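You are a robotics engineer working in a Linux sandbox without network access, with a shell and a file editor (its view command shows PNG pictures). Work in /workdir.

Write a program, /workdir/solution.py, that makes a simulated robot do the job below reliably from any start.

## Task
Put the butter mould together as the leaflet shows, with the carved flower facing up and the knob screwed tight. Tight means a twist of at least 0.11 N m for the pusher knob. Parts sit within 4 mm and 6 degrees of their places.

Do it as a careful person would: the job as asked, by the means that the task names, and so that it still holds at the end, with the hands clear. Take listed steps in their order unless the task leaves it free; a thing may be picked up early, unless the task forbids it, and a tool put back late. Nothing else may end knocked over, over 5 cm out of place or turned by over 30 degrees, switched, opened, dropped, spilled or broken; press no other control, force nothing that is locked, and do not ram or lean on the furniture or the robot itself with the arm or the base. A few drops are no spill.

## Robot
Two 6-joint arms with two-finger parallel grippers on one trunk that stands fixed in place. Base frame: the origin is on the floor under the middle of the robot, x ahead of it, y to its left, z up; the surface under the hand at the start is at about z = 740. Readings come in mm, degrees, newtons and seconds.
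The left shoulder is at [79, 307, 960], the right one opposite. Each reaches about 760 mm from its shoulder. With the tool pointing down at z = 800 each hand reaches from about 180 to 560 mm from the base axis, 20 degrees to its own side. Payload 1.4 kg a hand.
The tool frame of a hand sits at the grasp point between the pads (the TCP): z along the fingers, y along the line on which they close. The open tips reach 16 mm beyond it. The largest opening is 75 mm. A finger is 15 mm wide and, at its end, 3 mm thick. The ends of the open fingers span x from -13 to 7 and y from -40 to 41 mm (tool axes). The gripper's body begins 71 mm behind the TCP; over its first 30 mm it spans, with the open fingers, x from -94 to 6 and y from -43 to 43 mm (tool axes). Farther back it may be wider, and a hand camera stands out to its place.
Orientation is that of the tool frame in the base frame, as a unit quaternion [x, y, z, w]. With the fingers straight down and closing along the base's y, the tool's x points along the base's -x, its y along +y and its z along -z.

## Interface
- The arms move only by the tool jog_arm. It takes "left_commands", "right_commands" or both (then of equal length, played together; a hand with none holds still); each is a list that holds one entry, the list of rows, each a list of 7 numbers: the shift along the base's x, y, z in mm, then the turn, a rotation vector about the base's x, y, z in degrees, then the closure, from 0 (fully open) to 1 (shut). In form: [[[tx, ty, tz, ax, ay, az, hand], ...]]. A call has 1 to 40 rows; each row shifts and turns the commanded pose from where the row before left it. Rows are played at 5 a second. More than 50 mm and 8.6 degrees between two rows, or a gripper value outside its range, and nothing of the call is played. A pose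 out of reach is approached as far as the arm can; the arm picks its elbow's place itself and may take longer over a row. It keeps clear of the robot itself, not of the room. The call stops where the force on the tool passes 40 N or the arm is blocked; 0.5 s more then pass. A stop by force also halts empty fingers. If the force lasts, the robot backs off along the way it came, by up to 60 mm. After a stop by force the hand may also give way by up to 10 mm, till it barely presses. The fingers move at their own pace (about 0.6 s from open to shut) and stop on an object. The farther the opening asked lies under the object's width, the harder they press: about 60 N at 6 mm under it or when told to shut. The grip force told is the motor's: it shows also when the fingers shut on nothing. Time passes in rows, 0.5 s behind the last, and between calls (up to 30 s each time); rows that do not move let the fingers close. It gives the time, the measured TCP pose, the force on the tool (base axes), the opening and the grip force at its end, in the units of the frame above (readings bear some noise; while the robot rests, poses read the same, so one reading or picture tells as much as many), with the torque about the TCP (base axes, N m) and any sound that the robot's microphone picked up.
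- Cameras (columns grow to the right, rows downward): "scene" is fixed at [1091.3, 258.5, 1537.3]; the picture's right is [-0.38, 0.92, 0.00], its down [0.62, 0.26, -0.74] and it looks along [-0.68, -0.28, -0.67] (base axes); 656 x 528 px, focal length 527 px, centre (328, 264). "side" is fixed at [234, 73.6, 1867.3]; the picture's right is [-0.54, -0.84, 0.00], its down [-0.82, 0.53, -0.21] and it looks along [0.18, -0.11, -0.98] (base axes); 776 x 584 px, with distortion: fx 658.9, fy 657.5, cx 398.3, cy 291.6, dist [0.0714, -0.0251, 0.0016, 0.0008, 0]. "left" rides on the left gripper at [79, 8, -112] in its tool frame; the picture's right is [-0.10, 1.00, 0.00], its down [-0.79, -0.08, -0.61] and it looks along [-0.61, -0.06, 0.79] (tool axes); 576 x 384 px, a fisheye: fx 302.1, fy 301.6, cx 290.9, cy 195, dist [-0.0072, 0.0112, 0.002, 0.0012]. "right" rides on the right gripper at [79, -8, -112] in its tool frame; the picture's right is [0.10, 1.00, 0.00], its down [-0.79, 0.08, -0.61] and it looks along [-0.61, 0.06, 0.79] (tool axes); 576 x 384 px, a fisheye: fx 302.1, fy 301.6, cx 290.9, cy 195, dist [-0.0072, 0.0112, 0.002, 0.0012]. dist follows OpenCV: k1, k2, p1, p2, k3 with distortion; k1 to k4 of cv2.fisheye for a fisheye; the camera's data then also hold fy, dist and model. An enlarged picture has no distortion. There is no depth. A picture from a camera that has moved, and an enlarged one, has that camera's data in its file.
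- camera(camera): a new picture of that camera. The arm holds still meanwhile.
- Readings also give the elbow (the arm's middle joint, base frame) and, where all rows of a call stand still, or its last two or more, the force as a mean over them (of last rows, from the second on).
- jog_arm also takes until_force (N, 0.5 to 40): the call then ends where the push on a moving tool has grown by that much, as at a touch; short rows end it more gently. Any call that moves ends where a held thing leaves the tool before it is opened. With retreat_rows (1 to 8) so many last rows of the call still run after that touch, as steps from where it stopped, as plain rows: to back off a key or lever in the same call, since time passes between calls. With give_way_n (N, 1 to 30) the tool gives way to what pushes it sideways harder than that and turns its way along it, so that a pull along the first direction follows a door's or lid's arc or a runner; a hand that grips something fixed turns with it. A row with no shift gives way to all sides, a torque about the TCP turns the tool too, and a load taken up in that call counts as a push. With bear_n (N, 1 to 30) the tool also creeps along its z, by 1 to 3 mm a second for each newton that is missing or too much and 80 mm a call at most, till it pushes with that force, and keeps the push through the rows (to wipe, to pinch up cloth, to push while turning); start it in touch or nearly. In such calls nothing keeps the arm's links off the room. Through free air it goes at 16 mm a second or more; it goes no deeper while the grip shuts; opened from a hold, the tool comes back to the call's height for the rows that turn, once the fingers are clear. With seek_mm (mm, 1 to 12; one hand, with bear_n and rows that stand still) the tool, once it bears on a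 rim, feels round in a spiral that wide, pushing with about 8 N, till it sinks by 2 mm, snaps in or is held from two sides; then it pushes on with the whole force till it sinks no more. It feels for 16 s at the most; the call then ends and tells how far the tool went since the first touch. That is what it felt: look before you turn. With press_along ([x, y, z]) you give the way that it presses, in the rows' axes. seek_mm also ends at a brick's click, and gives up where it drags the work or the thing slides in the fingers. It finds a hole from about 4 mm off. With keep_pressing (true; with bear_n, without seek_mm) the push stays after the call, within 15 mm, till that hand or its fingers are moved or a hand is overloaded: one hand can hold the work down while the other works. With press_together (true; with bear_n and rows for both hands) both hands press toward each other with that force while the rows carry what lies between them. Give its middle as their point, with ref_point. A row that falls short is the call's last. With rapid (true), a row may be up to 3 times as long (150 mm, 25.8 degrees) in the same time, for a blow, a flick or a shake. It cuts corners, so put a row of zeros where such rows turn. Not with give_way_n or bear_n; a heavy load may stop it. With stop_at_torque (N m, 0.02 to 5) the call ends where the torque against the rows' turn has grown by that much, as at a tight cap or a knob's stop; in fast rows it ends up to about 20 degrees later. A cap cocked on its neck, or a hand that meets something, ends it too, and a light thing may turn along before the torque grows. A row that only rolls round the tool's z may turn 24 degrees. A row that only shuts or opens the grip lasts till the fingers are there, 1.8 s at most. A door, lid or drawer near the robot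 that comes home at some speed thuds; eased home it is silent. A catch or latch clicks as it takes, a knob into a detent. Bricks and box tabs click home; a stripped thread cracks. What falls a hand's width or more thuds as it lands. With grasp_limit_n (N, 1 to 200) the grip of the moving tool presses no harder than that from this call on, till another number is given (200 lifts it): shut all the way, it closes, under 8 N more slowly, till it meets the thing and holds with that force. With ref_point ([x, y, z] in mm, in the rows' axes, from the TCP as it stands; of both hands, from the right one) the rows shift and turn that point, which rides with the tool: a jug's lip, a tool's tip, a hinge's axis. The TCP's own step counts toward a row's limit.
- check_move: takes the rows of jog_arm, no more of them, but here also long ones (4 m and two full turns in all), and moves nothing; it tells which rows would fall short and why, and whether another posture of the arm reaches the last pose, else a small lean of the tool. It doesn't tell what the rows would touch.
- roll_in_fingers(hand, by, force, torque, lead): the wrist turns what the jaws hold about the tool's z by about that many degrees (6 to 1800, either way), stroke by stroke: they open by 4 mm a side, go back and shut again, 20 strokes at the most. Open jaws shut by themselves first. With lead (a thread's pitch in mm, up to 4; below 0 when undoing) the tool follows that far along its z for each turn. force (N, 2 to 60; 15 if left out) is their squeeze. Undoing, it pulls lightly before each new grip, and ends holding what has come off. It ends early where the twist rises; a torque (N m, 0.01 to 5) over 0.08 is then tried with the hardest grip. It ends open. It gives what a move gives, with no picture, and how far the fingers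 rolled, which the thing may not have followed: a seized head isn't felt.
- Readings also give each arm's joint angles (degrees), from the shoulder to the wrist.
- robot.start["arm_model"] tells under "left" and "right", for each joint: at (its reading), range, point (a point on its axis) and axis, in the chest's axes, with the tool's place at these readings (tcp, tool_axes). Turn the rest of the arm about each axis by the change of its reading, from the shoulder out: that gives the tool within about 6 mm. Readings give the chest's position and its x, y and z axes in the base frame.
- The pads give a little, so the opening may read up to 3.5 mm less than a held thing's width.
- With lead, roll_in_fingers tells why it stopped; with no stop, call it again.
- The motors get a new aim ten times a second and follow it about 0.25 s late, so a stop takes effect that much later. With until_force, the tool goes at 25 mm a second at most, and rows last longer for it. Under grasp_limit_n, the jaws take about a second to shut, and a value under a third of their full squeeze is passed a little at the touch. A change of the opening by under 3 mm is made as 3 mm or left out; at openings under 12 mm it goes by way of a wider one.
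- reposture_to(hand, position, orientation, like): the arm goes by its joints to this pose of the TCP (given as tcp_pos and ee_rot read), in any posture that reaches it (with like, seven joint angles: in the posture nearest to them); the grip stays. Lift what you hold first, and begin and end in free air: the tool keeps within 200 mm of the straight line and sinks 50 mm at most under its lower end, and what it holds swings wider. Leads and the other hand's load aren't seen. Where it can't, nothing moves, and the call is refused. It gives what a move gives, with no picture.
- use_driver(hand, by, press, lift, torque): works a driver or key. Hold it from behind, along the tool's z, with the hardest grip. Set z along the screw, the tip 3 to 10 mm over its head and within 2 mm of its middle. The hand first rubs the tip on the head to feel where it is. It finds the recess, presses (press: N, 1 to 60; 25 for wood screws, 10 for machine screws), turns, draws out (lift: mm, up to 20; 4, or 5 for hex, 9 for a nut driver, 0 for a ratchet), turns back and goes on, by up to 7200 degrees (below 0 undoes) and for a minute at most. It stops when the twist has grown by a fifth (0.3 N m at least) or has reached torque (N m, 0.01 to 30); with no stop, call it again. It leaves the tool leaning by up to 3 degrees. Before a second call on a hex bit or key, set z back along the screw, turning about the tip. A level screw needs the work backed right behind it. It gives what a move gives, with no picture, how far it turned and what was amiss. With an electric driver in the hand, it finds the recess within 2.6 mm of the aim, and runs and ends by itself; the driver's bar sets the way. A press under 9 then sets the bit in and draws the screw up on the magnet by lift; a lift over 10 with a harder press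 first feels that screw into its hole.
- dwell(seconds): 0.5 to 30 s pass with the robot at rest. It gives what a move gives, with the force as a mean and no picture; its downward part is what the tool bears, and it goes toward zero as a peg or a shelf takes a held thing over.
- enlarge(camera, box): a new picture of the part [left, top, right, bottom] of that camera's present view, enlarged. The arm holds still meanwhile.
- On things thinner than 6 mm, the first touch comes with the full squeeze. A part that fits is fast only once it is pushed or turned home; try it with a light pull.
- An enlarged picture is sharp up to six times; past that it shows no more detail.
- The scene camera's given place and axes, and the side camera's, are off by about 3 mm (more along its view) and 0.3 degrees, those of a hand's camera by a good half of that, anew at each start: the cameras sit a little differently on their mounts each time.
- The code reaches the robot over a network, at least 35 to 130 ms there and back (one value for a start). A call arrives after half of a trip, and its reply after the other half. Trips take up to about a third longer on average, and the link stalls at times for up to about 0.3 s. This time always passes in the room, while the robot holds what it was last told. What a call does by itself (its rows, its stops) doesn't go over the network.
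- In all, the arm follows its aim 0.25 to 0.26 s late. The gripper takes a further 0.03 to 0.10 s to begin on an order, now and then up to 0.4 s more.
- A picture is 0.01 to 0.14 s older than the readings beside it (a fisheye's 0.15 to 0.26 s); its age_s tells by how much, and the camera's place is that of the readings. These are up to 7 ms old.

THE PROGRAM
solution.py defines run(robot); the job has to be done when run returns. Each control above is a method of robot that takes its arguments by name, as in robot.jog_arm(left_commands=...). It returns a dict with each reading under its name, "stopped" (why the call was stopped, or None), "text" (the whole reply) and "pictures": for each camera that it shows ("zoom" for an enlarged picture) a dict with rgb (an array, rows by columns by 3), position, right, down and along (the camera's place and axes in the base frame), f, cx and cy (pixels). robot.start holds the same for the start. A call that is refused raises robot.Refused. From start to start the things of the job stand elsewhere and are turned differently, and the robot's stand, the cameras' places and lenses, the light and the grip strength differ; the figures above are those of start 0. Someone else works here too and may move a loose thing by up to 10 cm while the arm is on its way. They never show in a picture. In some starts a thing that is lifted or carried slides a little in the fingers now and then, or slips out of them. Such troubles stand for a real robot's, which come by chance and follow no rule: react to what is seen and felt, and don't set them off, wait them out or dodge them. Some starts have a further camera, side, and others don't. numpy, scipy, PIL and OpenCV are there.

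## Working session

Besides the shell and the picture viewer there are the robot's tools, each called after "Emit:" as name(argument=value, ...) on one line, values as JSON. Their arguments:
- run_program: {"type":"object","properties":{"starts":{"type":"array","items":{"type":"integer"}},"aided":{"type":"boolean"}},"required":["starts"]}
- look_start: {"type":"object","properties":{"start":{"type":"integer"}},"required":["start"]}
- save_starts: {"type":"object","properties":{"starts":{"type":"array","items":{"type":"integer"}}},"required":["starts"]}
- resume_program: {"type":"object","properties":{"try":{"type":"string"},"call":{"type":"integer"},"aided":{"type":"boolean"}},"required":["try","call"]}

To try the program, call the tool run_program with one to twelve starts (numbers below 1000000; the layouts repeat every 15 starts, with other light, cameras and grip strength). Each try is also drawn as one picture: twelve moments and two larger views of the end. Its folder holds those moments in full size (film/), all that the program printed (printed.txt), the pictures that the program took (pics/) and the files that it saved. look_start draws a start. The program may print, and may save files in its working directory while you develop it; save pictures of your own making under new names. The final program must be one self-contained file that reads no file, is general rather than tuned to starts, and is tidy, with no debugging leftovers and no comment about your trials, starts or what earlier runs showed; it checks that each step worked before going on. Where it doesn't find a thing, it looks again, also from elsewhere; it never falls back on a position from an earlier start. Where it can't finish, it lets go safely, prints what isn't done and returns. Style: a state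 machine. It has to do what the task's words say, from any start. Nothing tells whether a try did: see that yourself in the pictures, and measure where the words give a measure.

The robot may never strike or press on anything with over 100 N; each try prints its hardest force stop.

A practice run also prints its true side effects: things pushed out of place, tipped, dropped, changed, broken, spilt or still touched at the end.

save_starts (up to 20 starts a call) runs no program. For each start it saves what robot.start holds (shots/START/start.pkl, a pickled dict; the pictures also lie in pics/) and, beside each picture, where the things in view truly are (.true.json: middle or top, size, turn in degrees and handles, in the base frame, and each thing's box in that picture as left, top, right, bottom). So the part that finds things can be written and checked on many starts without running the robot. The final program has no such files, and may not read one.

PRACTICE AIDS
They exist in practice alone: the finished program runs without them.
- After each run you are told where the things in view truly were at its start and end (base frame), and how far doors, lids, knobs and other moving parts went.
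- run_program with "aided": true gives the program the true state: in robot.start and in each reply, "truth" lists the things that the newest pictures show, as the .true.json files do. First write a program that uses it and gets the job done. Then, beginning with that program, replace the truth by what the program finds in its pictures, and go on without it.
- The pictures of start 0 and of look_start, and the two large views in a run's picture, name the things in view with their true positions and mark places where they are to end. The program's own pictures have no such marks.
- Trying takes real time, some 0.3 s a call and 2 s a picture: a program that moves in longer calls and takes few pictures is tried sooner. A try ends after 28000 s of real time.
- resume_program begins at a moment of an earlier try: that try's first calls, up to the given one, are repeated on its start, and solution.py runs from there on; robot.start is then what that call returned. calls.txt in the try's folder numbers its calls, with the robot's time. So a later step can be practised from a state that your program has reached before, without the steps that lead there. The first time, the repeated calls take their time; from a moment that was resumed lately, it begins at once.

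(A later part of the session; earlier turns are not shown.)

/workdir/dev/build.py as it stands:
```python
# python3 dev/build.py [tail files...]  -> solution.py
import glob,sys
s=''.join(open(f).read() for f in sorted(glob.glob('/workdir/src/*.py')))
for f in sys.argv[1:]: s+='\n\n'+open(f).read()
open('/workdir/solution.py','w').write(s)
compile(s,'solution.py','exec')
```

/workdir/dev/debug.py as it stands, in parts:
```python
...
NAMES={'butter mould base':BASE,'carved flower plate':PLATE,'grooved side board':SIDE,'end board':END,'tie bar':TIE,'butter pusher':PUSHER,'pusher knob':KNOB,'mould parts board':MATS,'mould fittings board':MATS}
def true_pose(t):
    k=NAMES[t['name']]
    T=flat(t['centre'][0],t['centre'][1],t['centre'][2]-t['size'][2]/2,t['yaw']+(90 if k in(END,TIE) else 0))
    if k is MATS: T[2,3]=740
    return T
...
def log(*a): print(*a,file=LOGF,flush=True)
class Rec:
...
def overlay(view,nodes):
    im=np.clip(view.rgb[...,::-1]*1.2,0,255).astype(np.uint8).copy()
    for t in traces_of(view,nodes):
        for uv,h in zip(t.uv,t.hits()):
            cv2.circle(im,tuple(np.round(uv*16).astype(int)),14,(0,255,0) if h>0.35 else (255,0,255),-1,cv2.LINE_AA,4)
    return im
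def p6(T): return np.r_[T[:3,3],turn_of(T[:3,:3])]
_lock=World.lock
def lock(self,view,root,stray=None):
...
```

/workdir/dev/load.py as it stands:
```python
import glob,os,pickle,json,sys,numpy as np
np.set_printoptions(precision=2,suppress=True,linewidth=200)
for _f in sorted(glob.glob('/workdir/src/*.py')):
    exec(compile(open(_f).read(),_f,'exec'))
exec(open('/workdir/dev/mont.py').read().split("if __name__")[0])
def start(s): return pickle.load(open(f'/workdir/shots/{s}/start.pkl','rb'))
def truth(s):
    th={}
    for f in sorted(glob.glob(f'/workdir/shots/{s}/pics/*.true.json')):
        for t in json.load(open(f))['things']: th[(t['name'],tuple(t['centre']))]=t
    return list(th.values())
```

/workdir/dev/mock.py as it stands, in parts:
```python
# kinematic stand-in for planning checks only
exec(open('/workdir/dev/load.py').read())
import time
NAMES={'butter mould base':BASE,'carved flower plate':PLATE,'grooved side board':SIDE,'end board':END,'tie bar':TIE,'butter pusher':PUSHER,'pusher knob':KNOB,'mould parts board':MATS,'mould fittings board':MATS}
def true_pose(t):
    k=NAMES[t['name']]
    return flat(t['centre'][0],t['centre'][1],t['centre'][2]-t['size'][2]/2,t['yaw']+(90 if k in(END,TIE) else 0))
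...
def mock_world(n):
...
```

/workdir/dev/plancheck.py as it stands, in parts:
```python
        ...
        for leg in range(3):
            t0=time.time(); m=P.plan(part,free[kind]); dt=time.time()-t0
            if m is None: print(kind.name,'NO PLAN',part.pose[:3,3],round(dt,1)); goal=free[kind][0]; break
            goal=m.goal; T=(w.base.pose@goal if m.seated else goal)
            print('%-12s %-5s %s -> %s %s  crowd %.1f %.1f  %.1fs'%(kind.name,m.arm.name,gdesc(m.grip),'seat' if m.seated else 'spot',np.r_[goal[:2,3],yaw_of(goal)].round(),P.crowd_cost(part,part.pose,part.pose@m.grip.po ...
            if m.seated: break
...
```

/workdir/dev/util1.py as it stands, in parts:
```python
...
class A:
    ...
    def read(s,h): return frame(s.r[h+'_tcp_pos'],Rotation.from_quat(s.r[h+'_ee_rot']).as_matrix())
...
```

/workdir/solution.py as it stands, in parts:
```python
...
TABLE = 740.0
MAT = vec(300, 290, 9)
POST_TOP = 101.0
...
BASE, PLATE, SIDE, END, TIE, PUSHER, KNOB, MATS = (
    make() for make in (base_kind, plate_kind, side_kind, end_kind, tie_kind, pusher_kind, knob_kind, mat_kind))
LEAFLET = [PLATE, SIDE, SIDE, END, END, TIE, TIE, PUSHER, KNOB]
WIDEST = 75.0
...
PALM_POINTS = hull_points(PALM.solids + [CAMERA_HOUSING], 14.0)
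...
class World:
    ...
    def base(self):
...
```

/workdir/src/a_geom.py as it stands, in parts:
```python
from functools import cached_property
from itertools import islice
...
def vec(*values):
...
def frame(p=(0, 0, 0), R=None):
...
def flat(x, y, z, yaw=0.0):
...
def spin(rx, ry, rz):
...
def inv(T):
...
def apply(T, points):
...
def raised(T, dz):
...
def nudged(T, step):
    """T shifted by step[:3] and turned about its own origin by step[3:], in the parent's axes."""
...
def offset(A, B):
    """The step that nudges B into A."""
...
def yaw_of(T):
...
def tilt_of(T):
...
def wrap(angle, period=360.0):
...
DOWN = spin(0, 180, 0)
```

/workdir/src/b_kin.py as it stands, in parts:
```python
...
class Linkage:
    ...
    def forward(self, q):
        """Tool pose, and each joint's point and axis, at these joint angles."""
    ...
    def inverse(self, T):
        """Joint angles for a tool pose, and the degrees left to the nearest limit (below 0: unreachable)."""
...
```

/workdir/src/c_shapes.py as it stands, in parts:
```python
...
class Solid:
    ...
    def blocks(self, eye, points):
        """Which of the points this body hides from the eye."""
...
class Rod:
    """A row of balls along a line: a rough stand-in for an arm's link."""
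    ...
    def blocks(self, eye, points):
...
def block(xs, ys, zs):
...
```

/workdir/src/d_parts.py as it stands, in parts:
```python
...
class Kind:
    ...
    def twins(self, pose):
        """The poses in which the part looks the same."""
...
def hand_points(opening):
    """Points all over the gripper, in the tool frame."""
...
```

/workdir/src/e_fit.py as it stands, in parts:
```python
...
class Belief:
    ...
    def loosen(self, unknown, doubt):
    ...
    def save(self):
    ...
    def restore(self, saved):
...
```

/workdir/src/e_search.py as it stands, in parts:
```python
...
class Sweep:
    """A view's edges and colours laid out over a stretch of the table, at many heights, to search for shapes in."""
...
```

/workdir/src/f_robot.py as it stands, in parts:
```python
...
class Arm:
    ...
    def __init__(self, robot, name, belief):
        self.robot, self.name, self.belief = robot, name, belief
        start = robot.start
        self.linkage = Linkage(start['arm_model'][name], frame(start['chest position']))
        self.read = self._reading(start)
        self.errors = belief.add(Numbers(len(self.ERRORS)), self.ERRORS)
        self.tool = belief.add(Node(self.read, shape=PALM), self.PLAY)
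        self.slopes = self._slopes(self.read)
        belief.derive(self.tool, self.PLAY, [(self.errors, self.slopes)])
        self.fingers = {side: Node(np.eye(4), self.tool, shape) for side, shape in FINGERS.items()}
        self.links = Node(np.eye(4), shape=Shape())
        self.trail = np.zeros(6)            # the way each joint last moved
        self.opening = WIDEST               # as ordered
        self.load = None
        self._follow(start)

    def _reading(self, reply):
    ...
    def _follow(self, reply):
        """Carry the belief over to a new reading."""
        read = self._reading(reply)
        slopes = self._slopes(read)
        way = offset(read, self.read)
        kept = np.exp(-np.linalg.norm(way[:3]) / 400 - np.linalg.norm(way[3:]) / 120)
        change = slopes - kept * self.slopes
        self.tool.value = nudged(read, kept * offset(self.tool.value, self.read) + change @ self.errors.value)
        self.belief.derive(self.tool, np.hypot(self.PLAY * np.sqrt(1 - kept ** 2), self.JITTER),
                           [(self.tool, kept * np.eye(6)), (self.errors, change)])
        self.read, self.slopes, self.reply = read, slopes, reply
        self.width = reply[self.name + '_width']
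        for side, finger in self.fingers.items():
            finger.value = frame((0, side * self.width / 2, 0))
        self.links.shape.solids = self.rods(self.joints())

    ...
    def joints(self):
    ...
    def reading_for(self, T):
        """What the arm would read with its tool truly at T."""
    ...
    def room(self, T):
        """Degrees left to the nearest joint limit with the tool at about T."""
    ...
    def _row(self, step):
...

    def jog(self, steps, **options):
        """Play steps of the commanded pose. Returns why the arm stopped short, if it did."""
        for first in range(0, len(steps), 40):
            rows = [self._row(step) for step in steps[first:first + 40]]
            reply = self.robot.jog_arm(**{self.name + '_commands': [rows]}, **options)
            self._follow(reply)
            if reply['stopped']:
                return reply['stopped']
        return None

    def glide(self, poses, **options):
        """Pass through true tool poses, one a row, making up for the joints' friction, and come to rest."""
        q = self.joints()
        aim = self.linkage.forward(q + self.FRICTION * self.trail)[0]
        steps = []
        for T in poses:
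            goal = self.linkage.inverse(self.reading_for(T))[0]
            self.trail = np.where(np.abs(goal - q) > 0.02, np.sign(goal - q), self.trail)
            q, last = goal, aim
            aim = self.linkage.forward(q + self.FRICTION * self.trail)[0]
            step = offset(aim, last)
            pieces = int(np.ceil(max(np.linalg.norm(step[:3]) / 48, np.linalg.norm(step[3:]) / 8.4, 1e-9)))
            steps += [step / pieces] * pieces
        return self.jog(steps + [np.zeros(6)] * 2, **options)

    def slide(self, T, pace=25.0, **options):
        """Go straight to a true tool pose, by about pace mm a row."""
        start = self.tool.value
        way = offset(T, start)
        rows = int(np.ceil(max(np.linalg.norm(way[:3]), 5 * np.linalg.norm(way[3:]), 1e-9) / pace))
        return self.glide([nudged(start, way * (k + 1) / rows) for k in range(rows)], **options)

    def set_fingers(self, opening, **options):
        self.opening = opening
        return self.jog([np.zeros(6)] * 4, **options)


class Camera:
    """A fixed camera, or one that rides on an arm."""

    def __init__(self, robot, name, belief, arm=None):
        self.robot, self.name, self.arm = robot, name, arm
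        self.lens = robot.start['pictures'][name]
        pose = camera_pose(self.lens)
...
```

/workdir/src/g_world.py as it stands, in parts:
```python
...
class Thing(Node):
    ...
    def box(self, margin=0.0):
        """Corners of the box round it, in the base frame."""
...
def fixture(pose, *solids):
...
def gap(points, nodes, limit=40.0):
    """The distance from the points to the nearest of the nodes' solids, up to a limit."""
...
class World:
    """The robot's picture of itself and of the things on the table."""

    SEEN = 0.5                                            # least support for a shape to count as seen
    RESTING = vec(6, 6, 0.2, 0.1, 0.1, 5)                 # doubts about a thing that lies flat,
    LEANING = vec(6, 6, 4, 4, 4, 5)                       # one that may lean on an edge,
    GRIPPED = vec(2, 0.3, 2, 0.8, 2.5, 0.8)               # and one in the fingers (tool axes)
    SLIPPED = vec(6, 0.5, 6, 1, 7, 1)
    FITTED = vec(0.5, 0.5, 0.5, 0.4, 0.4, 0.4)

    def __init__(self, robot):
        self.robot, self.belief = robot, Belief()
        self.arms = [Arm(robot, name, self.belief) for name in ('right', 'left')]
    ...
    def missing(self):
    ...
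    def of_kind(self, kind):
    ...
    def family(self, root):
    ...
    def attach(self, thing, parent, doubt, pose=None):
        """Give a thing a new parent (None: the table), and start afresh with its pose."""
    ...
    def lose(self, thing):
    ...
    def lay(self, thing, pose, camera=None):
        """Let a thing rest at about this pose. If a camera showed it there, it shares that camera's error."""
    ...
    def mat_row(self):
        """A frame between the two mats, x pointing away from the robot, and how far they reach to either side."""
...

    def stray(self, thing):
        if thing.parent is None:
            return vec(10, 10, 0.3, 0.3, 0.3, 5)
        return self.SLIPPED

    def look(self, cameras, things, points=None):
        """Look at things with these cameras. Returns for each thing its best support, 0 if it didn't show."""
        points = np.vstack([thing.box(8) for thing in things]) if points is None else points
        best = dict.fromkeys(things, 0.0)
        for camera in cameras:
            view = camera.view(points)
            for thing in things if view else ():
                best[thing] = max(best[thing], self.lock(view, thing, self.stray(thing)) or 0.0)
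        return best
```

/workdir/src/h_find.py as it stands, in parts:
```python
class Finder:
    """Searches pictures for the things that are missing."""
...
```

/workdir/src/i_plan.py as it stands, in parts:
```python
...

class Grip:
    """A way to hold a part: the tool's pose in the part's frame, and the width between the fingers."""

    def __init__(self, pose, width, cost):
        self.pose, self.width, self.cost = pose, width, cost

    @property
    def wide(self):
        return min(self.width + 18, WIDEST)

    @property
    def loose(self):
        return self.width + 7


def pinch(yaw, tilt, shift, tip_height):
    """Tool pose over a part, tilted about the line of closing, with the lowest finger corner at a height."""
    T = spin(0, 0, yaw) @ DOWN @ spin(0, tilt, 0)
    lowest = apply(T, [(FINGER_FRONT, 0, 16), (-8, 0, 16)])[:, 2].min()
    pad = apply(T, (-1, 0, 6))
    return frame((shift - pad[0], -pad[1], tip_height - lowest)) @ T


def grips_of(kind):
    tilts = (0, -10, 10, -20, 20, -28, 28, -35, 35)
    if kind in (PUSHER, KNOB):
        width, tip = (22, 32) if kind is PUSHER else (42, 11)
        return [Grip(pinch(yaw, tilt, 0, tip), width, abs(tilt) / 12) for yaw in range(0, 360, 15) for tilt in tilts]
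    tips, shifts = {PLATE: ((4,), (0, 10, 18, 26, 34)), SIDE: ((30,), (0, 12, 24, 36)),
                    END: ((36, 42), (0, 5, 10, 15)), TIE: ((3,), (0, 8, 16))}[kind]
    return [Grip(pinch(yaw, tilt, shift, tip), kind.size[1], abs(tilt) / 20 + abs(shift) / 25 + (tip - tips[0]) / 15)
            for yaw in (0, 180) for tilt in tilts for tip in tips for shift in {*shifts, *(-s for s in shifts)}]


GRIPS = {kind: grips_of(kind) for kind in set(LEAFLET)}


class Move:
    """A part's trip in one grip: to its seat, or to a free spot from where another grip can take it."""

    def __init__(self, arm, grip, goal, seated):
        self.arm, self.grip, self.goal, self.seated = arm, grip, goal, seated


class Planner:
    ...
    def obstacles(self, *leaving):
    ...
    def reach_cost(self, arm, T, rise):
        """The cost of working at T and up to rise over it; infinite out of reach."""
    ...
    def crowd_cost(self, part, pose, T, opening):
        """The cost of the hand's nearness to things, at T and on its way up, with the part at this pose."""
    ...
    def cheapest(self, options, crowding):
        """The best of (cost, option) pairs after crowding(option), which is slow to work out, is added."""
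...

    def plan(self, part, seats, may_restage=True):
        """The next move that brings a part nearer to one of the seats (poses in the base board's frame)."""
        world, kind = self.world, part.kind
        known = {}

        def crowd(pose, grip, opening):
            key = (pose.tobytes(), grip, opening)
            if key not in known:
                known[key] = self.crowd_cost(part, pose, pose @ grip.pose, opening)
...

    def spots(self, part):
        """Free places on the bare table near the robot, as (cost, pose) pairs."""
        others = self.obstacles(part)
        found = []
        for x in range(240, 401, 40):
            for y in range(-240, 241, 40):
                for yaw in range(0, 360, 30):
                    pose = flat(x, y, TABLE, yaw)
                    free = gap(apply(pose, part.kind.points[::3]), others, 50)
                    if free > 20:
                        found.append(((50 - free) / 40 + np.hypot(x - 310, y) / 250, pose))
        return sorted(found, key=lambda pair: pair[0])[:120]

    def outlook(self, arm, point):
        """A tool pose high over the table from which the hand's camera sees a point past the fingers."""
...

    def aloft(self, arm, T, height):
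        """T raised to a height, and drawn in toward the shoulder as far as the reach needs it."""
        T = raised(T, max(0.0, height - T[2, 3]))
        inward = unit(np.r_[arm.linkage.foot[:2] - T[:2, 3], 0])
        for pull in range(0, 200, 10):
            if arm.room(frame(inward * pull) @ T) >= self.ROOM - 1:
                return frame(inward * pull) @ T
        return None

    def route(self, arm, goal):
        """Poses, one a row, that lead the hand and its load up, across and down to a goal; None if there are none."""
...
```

```bash
cd /workdir && python3 - <<'E'
p='src/i_plan.py'; s=open(p).read()
a=s.index("class Grip:"); b=s.index("def pinch(")
s=s[:a]+'''class Grip:
    """A way to hold a part: the tool's pose in the part's frame, and the width between the fingers.

    With a skew, the fingers come down askew to the part and turn it square as they shut.
    """

    def __init__(self, pose, width, cost, skew=0.0):
        self.pose, self.width, self.cost, self.skew = pose, width, cost, skew
        self.taking = spin(0, 0, skew) @ pose
        angle = np.radians(abs(skew))
        self.wide = min(width / np.cos(angle) + 32 * np.tan(angle) + 18, WIDEST)
        self.loose = width + 7


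'''+s[b:]
a=s.index("    tips, shifts = {PLATE"); b=s.index("GRIPS = ")
s=s[:a]+'''    tips, shifts = {PLATE: ((4,), (0, 10, 18, 26, 34)), SIDE: ((30,), (0, 12, 24, 36)),
                    END: ((36, 42), (0, 5, 10, 15)), TIE: ((3,), (0, 8, 16, 28))}[kind]
    grips = [Grip(pinch(yaw, tilt, shift, tip), kind.size[1], abs(tilt) / 20 + abs(shift) / 25 + (tip - tips[0]) / 15)
             for yaw in (0, 180) for tilt in tilts for tip in tips for shift in sorted({*shifts, *(-s for s in shifts)})]
    if kind is TIE:
        grips += [Grip(pinch(yaw, tilt, 0, tips[0]), kind.size[1], abs(tilt) / 20 + 1 + abs(skew) / 15, skew)
                  for yaw in (0, 180) for tilt in (*tilts[3:], -42, 42) for skew in (-45, -30, -15, 15, 30, 45)]
    return grips


'''+s[b:]
s=s.replace('''    def __init__(self, arm, grip, goal, seated):
        self.arm, self.grip, self.goal, self.seated = arm, grip, goal, seated
''','''    def __init__(self, part, arm, grip, goal, seated):
        self.part, self.arm, self.grip, self.goal, self.seated = part, arm, grip, goal, seated
        self.start = part.pose
''')
a=s.index("    def plan(self"); b=s.index("    def spots(self")
s=s[:a]+'''    def plan(self, part, seats):
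        """The next move that brings a part nearer to one of the seats (poses in the base board's frame), and the cost."""
        world, kind = self.world, part.kind
        known = {}

        def crowd(pose, hold, opening):
            key = (pose.tobytes(), hold.tobytes(), opening)
            if key not in known:
                known[key] = self.crowd_cost(part, pose, pose @ hold, opening)
            return known[key]

        def at_seat(move):
            return crowd(world.base.pose @ move.goal, move.grip.pose, move.grip.loose)

        def at_pick(move):
            turned = apply(part.pose @ spin(0, 0, move.grip.skew), kind.points)
            if move.grip.skew and gap(turned, self.obstacles(part, *world.of_kind(MATS)), 5) < 4:
                return np.inf
            return crowd(part.pose, move.grip.taking, move.grip.wide)

        holds = [(arm, grip) for arm in world.arms for grip in GRIPS[kind]]
        picks = {(arm, grip): self.reach_cost(arm, part.pose @ grip.taking, self.HOVER) for arm, grip in holds}
        goals = [goal for seat in seats for goal in (
            kind.twins(seat) if kind.period else [seat @ spin(0, 0, yaw) for yaw in range(0, 360, 30)])]
        ends = [(grip.cost + self.seat_cost(arm, kind, goal, grip.pose), Move(part, arm, grip, goal, True))
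                for arm, grip in holds if kind is not KNOB or tilt_of(grip.pose @ DOWN) < 1 for goal in goals]
        direct = self.cheapest([(cost + picks[m.arm, m.grip], m) for cost, m in ends], lambda m: at_seat(m) + at_pick(m))
        last_cost, last = self.cheapest([(cost, m) for cost, m in ends if not m.grip.skew], at_seat)
        if last is None or direct[0] < last_cost + self.RESTAGING:
            return direct

        def again(spot, crowded):
            return min(self.reach_cost(last.arm, twin @ last.grip.pose, self.HOVER) +
                       (crowd(twin, last.grip.pose, last.grip.wide) if crowded else 0) for twin in kind.twins(spot))

        firsts = sorted((pair for pair in holds if picks[pair] < np.inf), key=lambda pair: picks[pair] + pair[1].cost)
        firsts = list(islice((pair for pair in firsts if at_pick(Move(part, *pair, None, False)) < np.inf), 12))
        options = []
        for spot_cost, spot in self.spots(part):
            spot_cost += again(spot, False)
            for arm, grip in firsts if spot_cost < np.inf else ():
                cost = spot_cost + 0.5 * grip.cost + picks[arm, grip] + self.reach_cost(arm, spot @ grip.pose, self.HOVER)
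                options.append((cost, Move(part, arm, grip, spot, False)))
        cost, move = self.cheapest(options, lambda m: at_pick(m) + crowd(m.goal, m.grip.pose, m.grip.wide) + again(m.goal, True))
        return min(direct, (cost + last_cost + self.RESTAGING, move), key=lambda pair: pair[0])

    def seat_cost(self, arm, kind, goal, hold):
        return self.reach_cost(arm, self.world.base.pose @ goal @ hold, kind.entry + 15)

    def refuge(self, move):
        """A move that puts a held part down on a free spot; None if there is none."""
        part, arm, grip = move.part, move.arm, move.grip
        options = [(cost + self.reach_cost(arm, spot @ grip.pose, self.HOVER), spot) for cost, spot in self.spots(part)]
        spot = self.cheapest(options, lambda spot: self.crowd_cost(part, spot, spot @ grip.pose, grip.wide))[1]
        return None if spot is None else Move(part, arm, grip, spot, False)

'''+s[b:]
s=s.replace('''    def aloft(self, arm, T, height):''','''    def berth(self, arm):
        """Where the idle arm waits: out to its side, and out of the fixed cameras' sight lines if it can be."""
        side = np.sign(arm.linkage.foot[1])
        table = np.array([(x, y, TABLE + 30) for x in range(300, 601, 50) for y in (-500, -400, *range(-300, 101, 50), 250)], float)
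        options = []
        for bearing in (72, 55, 38, 90):
            T = flat(*arm.linkage.foot[:2], 1000, side * bearing) @ frame((230, 0, 0)) @ DOWN
            rods = arm.rods(arm.linkage.inverse(T)[0]) + [Rod(apply(T, (0, 0, -30)), apply(T, (-44, 0, -150)), 70.0)]
            hidden = [np.any([rod.blocks(camera.node.pose[:3, 3], table) for rod in rods], axis=0).mean()
                      for camera in self.world.fixed_cameras]
            options.append((np.mean(hidden) + 0.03 * len(options), T))
        return min(options, key=lambda pair: pair[0])[1]

    def aloft(self, arm, T, height):''')
open(p,'w').write(s)

p='src/f_robot.py'; s=open(p).read()
a=s.index("    def jog(self"); b=s.index("    def slide(self")
s=s[:a]+'''    def jog(self, steps, **options):
        """Play steps of the commanded pose. Returns why the arm stopped short, if it did."""
        for first in range(0, len(steps), 40):
            rows = [self._row(step) for step in steps[first:first + 40]]
            reply = self.robot.jog_arm(**{self.name + '_commands': [rows]}, **options)
            self._follow(reply)
            if reply['stopped']:
                self.aim = self.read
                return reply['stopped']
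        return None

    def glide(self, poses, strained=False, **options):
        """Pass through true tool poses, one a row, making up for the joints' friction, and come to rest.

        strained: something has kept the tool from its last aim, so that the rows have to start from there.
        """
        q = self.joints()
        if not strained:
            self.aim = self.linkage.forward(q + self.FRICTION * self.trail)[0]
        steps = []
        for T in poses:
            goal = self.linkage.inverse(self.reading_for(T))[0]
            self.trail = np.where(np.abs(goal - q) > 0.02, np.sign(goal - q), self.trail)
            q, last = goal, self.aim
            self.aim = self.linkage.forward(q + self.FRICTION * self.trail)[0]
            step = offset(self.aim, last)
            pieces = int(np.ceil(max(np.linalg.norm(step[:3]) / 48, np.linalg.norm(step[3:]) / 8.4, 1e-9)))
            steps += [step / pieces] * pieces
        return self.jog(steps + [np.zeros(6)] * 2, **options)

'''+s[b:]
s=s.replace("        self.read = self._reading(start)\n","        self.read = self.aim = self._reading(start)\n")
s=s.replace('''        self.width = reply[self.name + '_width']
''','''        self.width, self.force = reply[self.name + '_width'], vec(*reply[self.name + '_force'])
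''')
s=s.replace('''        return self.jog([np.zeros(6)] * 4, **options)
''','''        return self.jog([np.zeros(6)] * 4, **options)

    def roll(self, **options):
        """Turn what is between the fingers, stroke by stroke. Returns the reply's text."""
        reply = self.robot.roll_in_fingers(hand=self.name, **options)
        self._follow(reply)
        self.aim, self.opening = self.read, self.width
        return reply['text']
''')
open(p,'w').write(s)

p='src/g_world.py'; s=open(p).read()
a=s.index("    def stray(self")
s=s[:a]+'''    def stray(self, thing):
        if thing.parent is None:
            return vec(10, 10, 0.3, 0.3, 0.3, 5)
        return self.SLIPPED if thing.parent is not self.base else vec(2, 2, 8, 3, 3, 2)

    def views(self, cameras, points):
        for camera in cameras:
            self.belief.loosen(camera.node, (0.1, 0.1, 0.1, 0.01, 0.01, 0.01))
        return [view for view in (camera.view(points) for camera in cameras) if view]

    def judge(self, views, things):
        """Fit things to views. Returns for each its best support, None if it is hidden in all of them.

        What the views don't bear out leaves the belief as it was.
        """
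        before = self.belief.save()
        scores = {thing: [] for thing in things}
        for view in views:
            for thing in things:
                scores[thing].append(self.lock(view, thing, self.stray(thing)))
        best = {thing: max((s for s in found if s is not None), default=None) for thing, found in scores.items()}
        doubtful = [thing for thing in things if self.SEEN < (best[thing] or 0) < self.SURE]
        if doubtful:
            self.belief.restore(before)
            best.update(self.judge(views, [thing for thing in things if thing not in doubtful]))
        return best

    def look(self, cameras, things, points=None):
        """Look at things with these cameras. Returns those that didn't show where they should."""
        points = np.vstack([thing.box(8) for thing in things]) if points is None else points
        best = self.judge(self.views(cameras, points), things)
        return [thing for thing in things if (best[thing] or 0) < self.SURE]
'''
s=s.replace("""    SEEN = 0.5                                            # least support for a shape to count as seen
""","""    SEEN, SURE = 0.5, 0.58                                # least support for a fit to be used, and to be trusted
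""")
open(p,'w').write(s)
E
cat > src/j_job.py <<'E'


# ---------------------------------------------------------------- the job

class Mishap(Exception):
    """A move didn't go as planned."""


class Job:
    """The state machine. Each state is a method that returns the next one."""

    TILES = [(vec(180, y - 215), vec(750, y + 215)) for y in (280, -110, -500)]
    PATIENCE = 12                           # visits to one state for one part
    TWIST = 0.2                             # N m to which the knob is screwed

    def __init__(self, robot):
        self.robot, self.world = robot, World(robot)
        self.finder, self.planner = Finder(self.world), Planner(self.world)
        self.berths = {arm: self.planner.berth(arm) for arm in self.world.arms}
        self.move = None
        self.visits = Counter()
        self.tight = False

    def run(self):
        state = self.survey
        while state:
            self.visits[state, len(self.fitted)] += 1
            if self.visits[state, len(self.fitted)] > self.PATIENCE:
                state = self.give_up
            try:
                state = state()
            except Mishap:
                state = self.recover

    # ---- what the states share

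    @property
    def fitted(self):
        return self.world.family(self.world.base)[1:]

    def free_seats(self, kind):
        taken = [part.value[:3, 3] for part in self.fitted if part.kind is kind]
        return [seat for seat in kind.seats if all(np.linalg.norm(seat[:2, 3] - p[:2]) > 20 for p in taken)]

    def cameras(self, arm):
        return [arm.camera] + self.world.fixed_cameras

    def moved(self, arm, stopped):
        if stopped or arm.load and arm.width < self.move.grip.width - 6:
            raise Mishap

    def travel(self, arm, goal):
        path = None if goal is None else self.planner.route(arm, goal)
        if path is None:
            raise Mishap
        self.moved(arm, arm.glide(path))

    def slide(self, arm, goal, pace, **options):
        self.moved(arm, arm.slide(goal, pace, **options))

    def park(self, *arms):
        for arm in arms:
            if np.linalg.norm(offset(arm.tool.value, self.berths[arm])[:3]) > 40:
                self.travel(arm, self.berths[arm])

    def scan(self, cameras, tiles):
        """Search these stretches of the table for what is missing."""
        sweeps = []
        for low, high in tiles:
            corners = block(*zip(low, high), (TABLE, TABLE + 80)).corners
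            sweeps += [Sweep(view, low, high) for view in self.world.views(cameras, corners)]
        self.finder.search(sweeps)

    def scan_by_hand(self, place):
        """Search round a place from straight above, with the hand that reaches it best."""
        point = np.r_[place, TABLE]
        (cost, pose), arm = min(((self.planner.outlook(arm, point), arm) for arm in self.world.arms),
                                key=lambda option: option[0][0])
        if cost < np.inf:
            self.park(*(other for other in self.world.arms if other is not arm))
            self.travel(arm, pose)
            self.scan([arm.camera], [(place - 190, place + 190)])

    def over(self, height):
        """The tool pose that holds the part so high over its goal."""
        move = self.move
        goal = self.world.base.pose @ move.goal if move.seated else move.goal
        return raised(goal, height) @ inv(move.part.value)

    def misfit(self):
        """The held part's height over its seat, and the most by which it is off sideways, and by which it leans."""
        part, goal = self.move.part, self.move.goal
        pose = inv(goal) @ inv(self.world.base.pose) @ part.pose
        ends = np.array([(x, 0, 0) for x in (-0.43, 0.43)]) * part.kind.size * bool(part.kind.period)
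        errors = apply(pose, ends) - ends
        return errors[:, 2].mean(), np.linalg.norm(errors[:, :2], axis=1).max(), tilt_of(pose)

    def watch(self, touching):
        """Look at the held part and the mould together. Returns those of the two that didn't show."""
        world, move = self.world, self.move
        world.belief.loosen(move.part, vec(0.2, 0.05, 0.2, 0.1, 0.2, 0.1) * (1 + 2 * touching))
        world.belief.loosen(world.base, vec(0.2, 0.2, 0.02, 0.02, 0.02, 0.1) * (1 + 5 * touching))
        points = np.vstack([move.part.box(8), apply(world.base.pose @ move.goal, move.part.kind.corners * (1.3, 1.3, 1))])
        return world.look(self.cameras(move.arm), [move.part, world.base], points)

    # ---- the states

    def survey(self):
        """Find everything, and note what the hands have to keep away from."""
        world = self.world
        self.park(*world.arms)
        self.scan(world.fixed_cameras, self.TILES)
        for place in (vec(400, -130), vec(500, -420), vec(520, 200)):
            if world.missing:
                self.scan_by_hand(place)
        if len(world.of_kind(MATS)) == 2:
            row, reach = world.mat_row()
            world.fixtures.append(fixture(row @ frame((MAT[0] / 2 + 10, 0, 0)) @ spin(0, 20, 0), block((0, 200), (-reach, reach), (0, 300))))
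        world.fixtures += [fixture(board.pose, *(block((-28, 28), (7 * side, 13 * side), (0, 12)) for side in (-1, 1)))
                           for board in world.of_kind(END)]
        return self.choose

    def search(self):
        """Find again what has gone missing: first near its old place, then all over the table."""
        world = self.world
        holder = next((arm for arm in world.arms if arm.load), None)
        kind = LEAFLET[min(len(self.fitted), len(LEAFLET) - 1)]

        def wanted():
            return [thing for thing in world.missing if thing.kind is BASE or thing.kind is kind and not holder]

        places = [thing.pose[:2, 3] for thing in wanted() if thing.pose[2, 3] > 0]
        near = [self.move.arm.camera] if self.move else []
        self.scan(near + world.fixed_cameras, [(place - 130, place + 130) for place in places])
        if wanted():
            self.park(*world.arms)
            self.scan(world.fixed_cameras, self.TILES)
        for place in places + [vec(400, -130), vec(500, -420), vec(520, 200), vec(600, -130), vec(300, 100)]:
            if wanted():
                self.scan_by_hand(place)
        if world.base.found and holder:
            return self.carry
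        return self.choose if world.base.found and any(t.parent is None for t in world.of_kind(kind)) else self.give_up

    def choose(self):
        """Plan the next move for the part that the leaflet wants next."""
        world = self.world
        if len(self.fitted) == len(LEAFLET):
            return self.finish
        kind = LEAFLET[len(self.fitted)]
        loose = [part for part in world.of_kind(kind) if part.parent is None]
        if not (loose and world.base.found):
            return self.search
        _, self.move = min((self.planner.plan(part, self.free_seats(kind)) for part in loose), key=lambda plan: plan[0])
        return self.approach if self.move else self.give_up

    def approach(self):
        """Go high over the part and make sure of it."""
        world, move = self.world, self.move
        arm, part = move.arm, move.part
        self.park(*(other for other in world.arms if other is not arm))
        arm.opening = move.grip.wide
        self.travel(arm, self.planner.aloft(arm, part.pose @ move.grip.taking, TABLE + 140))
        if world.look([arm.camera], [part]) and world.look(world.fixed_cameras, [part]):
            world.lose(part)
            return self.search
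        change = offset(part.pose, move.start)
        if np.linalg.norm(change[:3]) > 20 or np.linalg.norm(change[3:]) > 8:
            return self.choose
        return self.grasp

    def grasp(self):
        """Come down on the part, looking on the way, and shut the fingers on it."""
        world, move = self.world, self.move
        arm, part, grip = move.arm, move.part, move.grip
        self.travel(arm, raised(part.pose @ grip.taking, part.kind.size[2] + 26 - grip.pose[2, 3]))
        for _ in range(4):
            if world.look([arm.camera], [part]) and world.look(world.fixed_cameras, [part]):
                raise Mishap
            error = offset(arm.tool.value, part.pose @ grip.taking)
            if np.linalg.norm(error[:3]) < 2.5 and np.linalg.norm(error[3:]) < 1.5:
                break
            self.slide(arm, part.pose @ grip.taking, 10)
        planned = inv(grip.pose)
        error = offset(inv(arm.tool.pose) @ part.pose, inv(grip.taking)) * (1, 0, 1, 0, 1, 0)
        arm.set_fingers(0)
        if abs(arm.width - grip.width) > 4.5:
            raise Mishap
        world.attach(part, arm.tool, world.GRIPPED, arm.tool.pose @ nudged(planned, error))
        arm.load = part
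        return self.lift

    def lift(self):
        """Raise the part a little and see how it sits in the fingers."""
        arm, part = self.move.arm, self.move.part
        self.slide(arm, raised(arm.tool.value, 25), 10)
        self.world.look(self.cameras(arm), [part])
        return self.carry

    def carry(self):
        """Bring the part high over its goal, and make sure that the mould is still where it was."""
        world, move = self.world, self.move
        arm = move.arm
        if move.seated and self.planner.seat_cost(arm, move.part.kind, move.goal, inv(move.part.value)) == np.inf:
            self.move = self.planner.refuge(move)
            return self.carry if self.move else self.give_up
        above = self.over(0)
        bottom = apply(above @ move.part.value, move.part.kind.corners)[:, 2].min()
        self.travel(arm, self.planner.aloft(arm, above, above[2, 3] + TABLE + POST_TOP + 24 - bottom))
        if world.base in world.look(self.cameras(arm), [move.part, world.base]):
            world.lose(world.base)
            return self.search
        return self.align if move.seated else self.put_down

    def put_down(self):
        """Stand the part on a free spot of the table, to take it anew from there."""
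        move = self.move
        if self.planner.crowd_cost(move.part, move.goal, self.over(0), move.grip.wide) == np.inf or gap(
                apply(move.goal, move.part.kind.points), self.planner.obstacles(move.part)) < 10:
            self.move = self.planner.refuge(move)
            return self.carry if self.move else self.give_up
        self.travel(move.arm, self.over(15))
        self.world.look(self.cameras(move.arm), [move.part])
        self.slide(move.arm, self.over(-2), 5)
        return self.release

    def align(self):
        """Hold the part just over its guides, and correct until the pictures show it true to them."""
        move = self.move
        height = move.part.kind.entry + 4
        if self.misfit()[0] > height + 15:
            self.travel(move.arm, self.over(height + 5))
        else:
            self.slide(move.arm, self.over(height + 2), 6, strained=True)
        for _ in range(7):
            if self.world.base in self.watch(False):
                return self.carry
            now, aside, lean = self.misfit()
            if aside < 0.7 and lean < 0.8 and now < height + 4:
                break
            self.slide(move.arm, self.over(height), 6)
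        return self.insert

    def insert(self):
        """Lower the part along its guides in steps, and see after each that it has followed."""
        move = self.move
        entry = move.part.kind.entry
        if move.part.kind is KNOB:
            return self.screw
        for height in [h for h in (entry - 9, entry - 32, entry - 60) if h > 6] + [-1.5]:
            for _ in range(3):
                self.slide(move.arm, self.over(height), 5)
                self.watch(True)
                now = self.misfit()[0]
                if now < max(height + 4, 1.5):
                    break
                if now > entry - 4:
                    return self.align
            else:
                return self.align
        return self.release

    def release(self):
        """Let go, rise, and see where the part stands."""
        world, move = self.world, self.move
        arm, part = move.arm, move.part
        arm.set_fingers(move.grip.loose)
        arm.load = None
        if move.seated:
            world.attach(part, world.base, world.FITTED, world.base.pose @ move.goal)
            world.belief.loosen(world.base, (1, 1, 0, 0, 0, 0.5))
        else:
            world.lay(part, flat(*part.pose[:3, 3], yaw_of(part.pose)))
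        self.slide(arm, raised(arm.tool.value, 45), 10)
        world.look(self.cameras(arm), [world.base if move.seated else part])
        return self.choose

    def screw(self):
        move = self.move
        arm = move.arm
        self.slide(arm, self.over(8), 3)
        self.watch(True)
        arm.roll(by=720, force=15, torque=self.TWIST, lead=1.25)
        self.watch(True)
        for _ in range(4):
            text = arm.roll(by=1800, force=15, torque=self.TWIST, lead=1.25)
            self.watch(True)
            if 'twist' in text:
                break
        return self.release

    def recover(self):
        world, move = self.world, self.move
        arm = move.arm
        if arm.load and arm.width < move.grip.width - 6:
            world.lose(arm.load)
            arm.load = None
        if not arm.load:
            arm.set_fingers(move.grip.wide)
        arm.slide(raised(arm.tool.value, 40), 10)
        return self.carry if arm.load else self.choose

    def finish(self):
        self.park(*self.world.arms)
        self.world.look(self.world.fixed_cameras, [self.world.base])
        print('Done.')

    def give_up(self):
        print('Not done:', ', '.join(kind.name for kind in LEAFLET[len(self.fitted):]))


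def run(robot):
    Job(robot).run()
E
sed -i 's/^from functools import cached_property/from collections import Counter\nfrom functools import cached_property/' src/a_geom.py
python3 - <<'E'
p='/workdir/dev/debug.py'; s=open(p).read()
a=s.index("_lock=World.lock")
s=s[:a]+'''def truth_of(w,thing):
    ts=[t for t in getattr(w.robot,'last_truth',[]) if NAMES.get(t['name']) is thing.kind]
    if not ts: return None
    mid=apply(thing.pose,(0,0,thing.kind.size[2]/2))
    return min(ts,key=lambda t:np.linalg.norm(mid-t['centre']))
def terr(w,thing):
    t=truth_of(w,thing)
    if t is None: return ''
    mid=apply(thing.pose,(0,0,thing.kind.size[2]/2))
    return 'err%s y%.0f t%.0f/%.0f'%(mid-t['centre'],wrap(yaw_of(thing.pose)-yaw_of(true_pose(t)),thing.kind.period or 1e-3),tilt_of(thing.pose),t['tilt'])
_lock=World.lock; QUIET=[0]
def lock(self,view,root,stray=None):
    before=root.value; t0=time.time()
    s=_lock(self,view,root,stray)
    if QUIET[0]: return s
    cam=[c.name for c in self.fixed_cameras+[a.camera for a in self.arms] if c.node is view.camera][0]
    log('     @%d %-5s %-6s'%(view.n,cam,root.kind.name[:6]),'none' if s is None else '%.2f'%s,'d',offset(root.value,before),terr(self,root))
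    view.drawn=getattr(view,'drawn',[])+self.family(root)
    os.makedirs('ov',exist_ok=True)
    cv2.imwrite('ov/%03d_%s.jpg'%(view.n,cam),overlay(view,view.drawn),[cv2.IMWRITE_JPEG_QUALITY,88])
    return s
World.lock=lock
_view=Camera.view
def view(self,points):
    v=_view(self,points)
    if v: v.n=self.robot.n
    return v
Camera.view=view
_search=Finder.search
def search(self,sweeps):
    QUIET[0]=1; before=self.world.missing; _search(self,sweeps); QUIET[0]=0
    log('  FOUND',[(t.kind.name[:5],round(getattr(t,'merit',0),2),t.pose[:3,3].round().tolist()) for t in before if t.found],'missing',[t.kind.name for t in self.world.missing])
Finder.search=search
_misfit=Job.misfit
def misfit(self):
    m=_misfit(self); w=self.world; a,b=truth_of(w,self.move.part),truth_of(w,w.base); ex=''
    if a and b:
        k=self.move.part.kind; B=true_pose(b)
        if abs(wrap(yaw_of(B)-yaw_of(w.base.pose)))>90: B=B@spin(0,0,180)
        ex='true %s'%(apply(inv(self.move.goal)@inv(B),a['centre'])-(0,0,k.size[2]/2))
    log('  misfit',np.array(m),p6(inv(self.move.goal)@inv(w.base.pose)@self.move.part.pose),ex); return m
Job.misfit=misfit
def gdesc(g): return 'yaw%.0f tilt%.0f sh%.0f z%.0f skew%.0f'%(yaw_of(g.pose),np.degrees(np.arcsin(g.pose[2,0])),apply(g.pose,(-1,0,6))[0],g.pose[2,3],g.skew)
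def traced(name):
    f=getattr(Job,name)
    def g(self):
        m=self.move
        log('== %s fitted=%d real=%d'%(name,len(self.fitted),time.time()-self.robot.t0),(m.part.kind.name,m.arm.name,gdesc(m.grip),'seat' if m.seated else 'spot',np.r_[m.goal[:2,3],yaw_of(m.goal)]) if m and name=='approach' else '')
        if len(self.fitted)>=STOP[0] or time.time()-self.robot.t0>STOP[1]: print('dev stop'); return None
        try: return f(self)
        except Mishap:
            import traceback; log('MISHAP',[(fr.name,fr.lineno) for fr in traceback.extract_tb(__import__('sys').exc_info()[2])][1:]); raise
    g.__name__=name; setattr(Job,name,g)
STOP=[99,2400]
import inspect
_src=open('/workdir/src/j_job.py').read()
for _n in __import__('re').findall(r'def (\\w+)\\(self\\)',_src[_src.index('# ---- the states'):]): traced(_n)
def run(robot):
    Job(Rec(robot)).run()
'''
open(p,'w').write(s)
p='/workdir/dev/plancheck.py'; s=open(p).read()
s=s.replace("m=P.plan(part,free[kind])","c,m=P.plan(part,free[kind])").replace("part.pose@m.grip.pose,m.grip.wide","part.pose@m.grip.taking,m.grip.wide").replace("gdesc(m.grip),","gdesc(m.grip)+' sk%d'%m.grip.skew,")
open(p,'w').write(s)
E
(python3 dev/plancheck.py 0 1 2 3 4 5 6 7 > /tmp/a.txt 2>&1 & python3 dev/plancheck.py 8 9 10 11 12 13 14 > /tmp/b.txt 2>&1; wait); cat /tmp/a.txt /tmp/b.txt | grep -E "layout|NO PLAN|sk-?[1-9]|Error|Trace|line"; cat /tmp/a.txt /tmp/b.txt | grep -c spot
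```

```text
--- layout 0 [426. -87.] -133
tie bar      right yaw 180 tilt-42 sh   0 z 20 sk-15 -> seat [80.  0. 90.]  crowd 0.0 1.6  1.9s
--- layout 1 [ 358. -139.] 1
tie bar      right yaw  -0 tilt-42 sh   0 z 20 sk30 -> seat [-80.   0. -90.]  crowd 0.0 1.6  1.8s
tie bar      right yaw 180 tilt-42 sh   0 z 20 sk-30 -> seat [80.  0. 90.]  crowd 0.0 1.6  1.3s
--- layout 2 [ 395. -126.] 13
tie bar      right yaw  -0 tilt-42 sh   0 z 20 sk-15 -> seat [-80.   0. -90.]  crowd 0.3 1.6  3.2s
--- layout 3 [ 401. -139.] -152
tie bar      right yaw  -0 tilt-42 sh   0 z 20 sk45 -> spot [ 280.    0. -120.]  crowd 0.0 0.0  1.9s
--- layout 4 [ 371. -178.] -178
tie bar      right yaw 180 tilt 28 sh   0 z 21 sk30 -> seat [80.  0. 90.]  crowd 0.0 1.6  1.4s
--- layout 5 [ 393. -108.] -154
--- layout 6 [489. -97.] -130
knob NO PLAN [ 652. -529.  749.] 0.5
--- layout 7 [ 395. -190.] 118
tie bar      right yaw  -0 tilt-42 sh   0 z 20 sk15 -> seat [80.  0. 90.]  crowd 0.0 1.6  1.3s
--- layout 8 [ 335. -204.] 15
side board NO PLAN [576.  54. 749.] 0.5
--- layout 9 [ 366. -194.] 144
--- layout 10 [ 351. -179.] 89
tie bar      right yaw  -0 tilt-42 sh   0 z 20 sk-15 -> seat [-80.   0.  90.]  crowd 0.0 1.6  1.9s
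knob NO PLAN [ 661. -543.  749.] 0.6
--- layout 11 [ 311. -142.] 4
--- layout 12 [ 334. -175.] -28
tie bar      right yaw 180 tilt-42 sh   0 z 20 sk30 -> seat [80.  0. 90.]  crowd 0.0 1.6  1.1s
--- layout 13 [ 307. -181.] 12
tie bar      right yaw  -0 tilt 20 sh   0 z 21 sk-30 -> seat [80.  0. 90.]  crowd 0.0 1.6  1.6s
--- layout 14 [415. -98.] -150
tie bar      right yaw  -0 tilt-35 sh   0 z 20 sk15 -> seat [ 80.   0. -90.]  crowd 0.5 1.6  2.8s
tie bar NO PLAN [ 718. -330.  749.] 1.0
27
```

```bash
cd /workdir && cat > /tmp/t.py <<'E'
exec(open('/workdir/dev/mock.py').read())
w=mock_world(6); arm=w.arms[0]
for kind,tip in((KNOB,11),(KNOB,16),(KNOB,20),(TIE,3)):
  for tilt in (28,35,42,46,50,55,60):
    g=pinch(0,-tilt,0,tip); low=apply(g,hand_points(60))[:,2]; pl=apply(g,PALM_POINTS)[:,2].min()
    rs=[max([r for r in range(400,760,4) if min(arm.room(flat(60+r,-300,749+up)@g) for up in ups)>=3]+[0]) for ups in((0,45),(0,20))]
    print(kind.name,tip,tilt,'reach',rs,'palm low %.0f'%pl,'tcp z %.0f'%g[2,3])
for n in range(15):
    w=mock_world(n)
    o=[]
    for t in w.things:
        if t.kind in LEAFLET:
            d=[t.pose[:2,3]-a.linkage.foot[:2] for a in w.arms]; d=min(d,key=np.linalg.norm); r=np.linalg.norm(d)
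            if r>545: o.append('%s r%.0f a%.0f'%(t.kind.name[:4],r,wrap(yaw_of(t.pose)-np.degrees(np.arctan2(d[1],d[0])),180)))
    print(n,o)
E
python3 /tmp/t.py
```

```text
knob 11 28 reach [596, 600] palm low 73 tcp z 28
knob 11 35 reach [628, 632] palm low 56 tcp z 28
knob 11 42 reach [656, 660] palm low 37 tcp z 28
knob 11 46 reach [672, 676] palm low 27 tcp z 27
knob 11 50 reach [688, 688] palm low 16 tcp z 27
knob 11 55 reach [704, 704] palm low 3 tcp z 26
knob 11 60 reach [720, 720] palm low -11 tcp z 25
knob 16 28 reach [596, 600] palm low 78 tcp z 33
knob 16 35 reach [628, 632] palm low 61 tcp z 33
knob 16 42 reach [656, 660] palm low 42 tcp z 33
knob 16 46 reach [672, 676] palm low 32 tcp z 32
knob 16 50 reach [688, 688] palm low 21 tcp z 32
knob 16 55 reach [704, 704] palm low 8 tcp z 31
knob 16 60 reach [720, 720] palm low -6 tcp z 30
knob 20 28 reach [596, 600] palm low 82 tcp z 37
knob 20 35 reach [624, 628] palm low 65 tcp z 37
knob 20 42 reach [656, 660] palm low 46 tcp z 37
knob 20 46 reach [672, 672] palm low 36 tcp z 36
knob 20 50 reach [688, 688] palm low 25 tcp z 36
knob 20 55 reach [704, 704] palm low 12 tcp z 35
knob 20 60 reach [720, 720] palm low -2 tcp z 34
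tie bar 3 28 reach [600, 604] palm low 65 tcp z 20
tie bar 3 35 reach [628, 632] palm low 48 tcp z 20
tie bar 3 42 reach [656, 660] palm low 29 tcp z 20
tie bar 3 46 reach [672, 676] palm low 19 tcp z 19
tie bar 3 50 reach [688, 688] palm low 8 tcp z 19
tie bar 3 55 reach [704, 704] palm low -5 tcp z 18
tie bar 3 60 reach [720, 720] palm low -19 tcp z 17
0 ['tie  r587 a66']
1 ['tie  r600 a-71', 'tie  r579 a84']
2 ['side r586 a4', 'tie  r572 a-44', 'tie  r599 a8', 'knob r575 a-38']
3 ['side r585 a5', 'tie  r640 a-74', 'tie  r551 a14', 'knob r605 a-3']
4 ['tie  r567 a87', 'knob r584 a54']
5 ['tie  r553 a-62', 'tie  r568 a-60']
6 ['tie  r596 a17', 'tie  r611 a12', 'knob r635 a64']
7 ['tie  r576 a53', 'tie  r561 a-77', 'knob r584 a-33']
8 ['side r572 a-71', 'tie  r611 a22', 'knob r547 a-73']
9 ['side r563 a-64', 'tie  r568 a-56', 'knob r556 a89']
10 ['tie  r581 a63', 'knob r648 a-52']
11 ['side r553 a-65']
12 ['side r553 a26', 'tie  r598 a-78', 'knob r565 a-22']
13 ['knob r586 a6']
14 ['side r591 a14', 'tie  r569 a-68', 'tie  r659 a84', 'knob r599 a-83']
```

```bash
cd /workdir && python3 - <<'E'
p='src/i_plan.py'; s=open(p).read()
s=s.replace("tilts = (0, -10, 10, -20, 20, -28, 28, -35, 35)","tilts = (0, -10, 10, -20, 20, -28, 28, -35, 35, -42, 42) + (-47, 47) * (kind in (TIE, KNOB))")
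s=s.replace("for tilt in (*tilts[3:], -42, 42) for skew","for tilt in tilts[3:] for skew")
open(p,'w').write(s)
E
python3 dev/plancheck.py 6 10 14 | grep -E "layout|NO PLAN|knob"; python3 dev/build.py dev/debug.py
```

```text
--- layout 6 [489. -97.] -130
knob         right yaw 120 tilt-42 sh   0 z 28 sk0 -> spot [320.   0.  30.]  crowd 0.0 0.0  0.8s
knob         right yaw-165 tilt -0 sh   0 z 27 sk0 -> seat [   0.    0. -120.]  crowd 0.0 0.0  0.3s
--- layout 10 [ 351. -179.] 89
knob         right yaw-135 tilt-47 sh   0 z 27 sk0 -> spot [320.  40.   0.]  crowd 0.0 0.0  0.9s
knob         right yaw 180 tilt -0 sh   0 z 27 sk0 -> seat [0. 0. 0.]  crowd 0.0 0.0  0.3s
--- layout 14 [415. -98.] -150
tie bar NO PLAN [ 718. -330.  749.] 1.2
knob         right yaw -90 tilt-35 sh   0 z 28 sk0 -> spot [280.   0.   0.]  crowd 0.0 0.0  0.9s
knob         right yaw 180 tilt -0 sh   0 z 27 sk0 -> seat [ 0.  0. 90.]  crowd 0.0 0.0  0.3s
```

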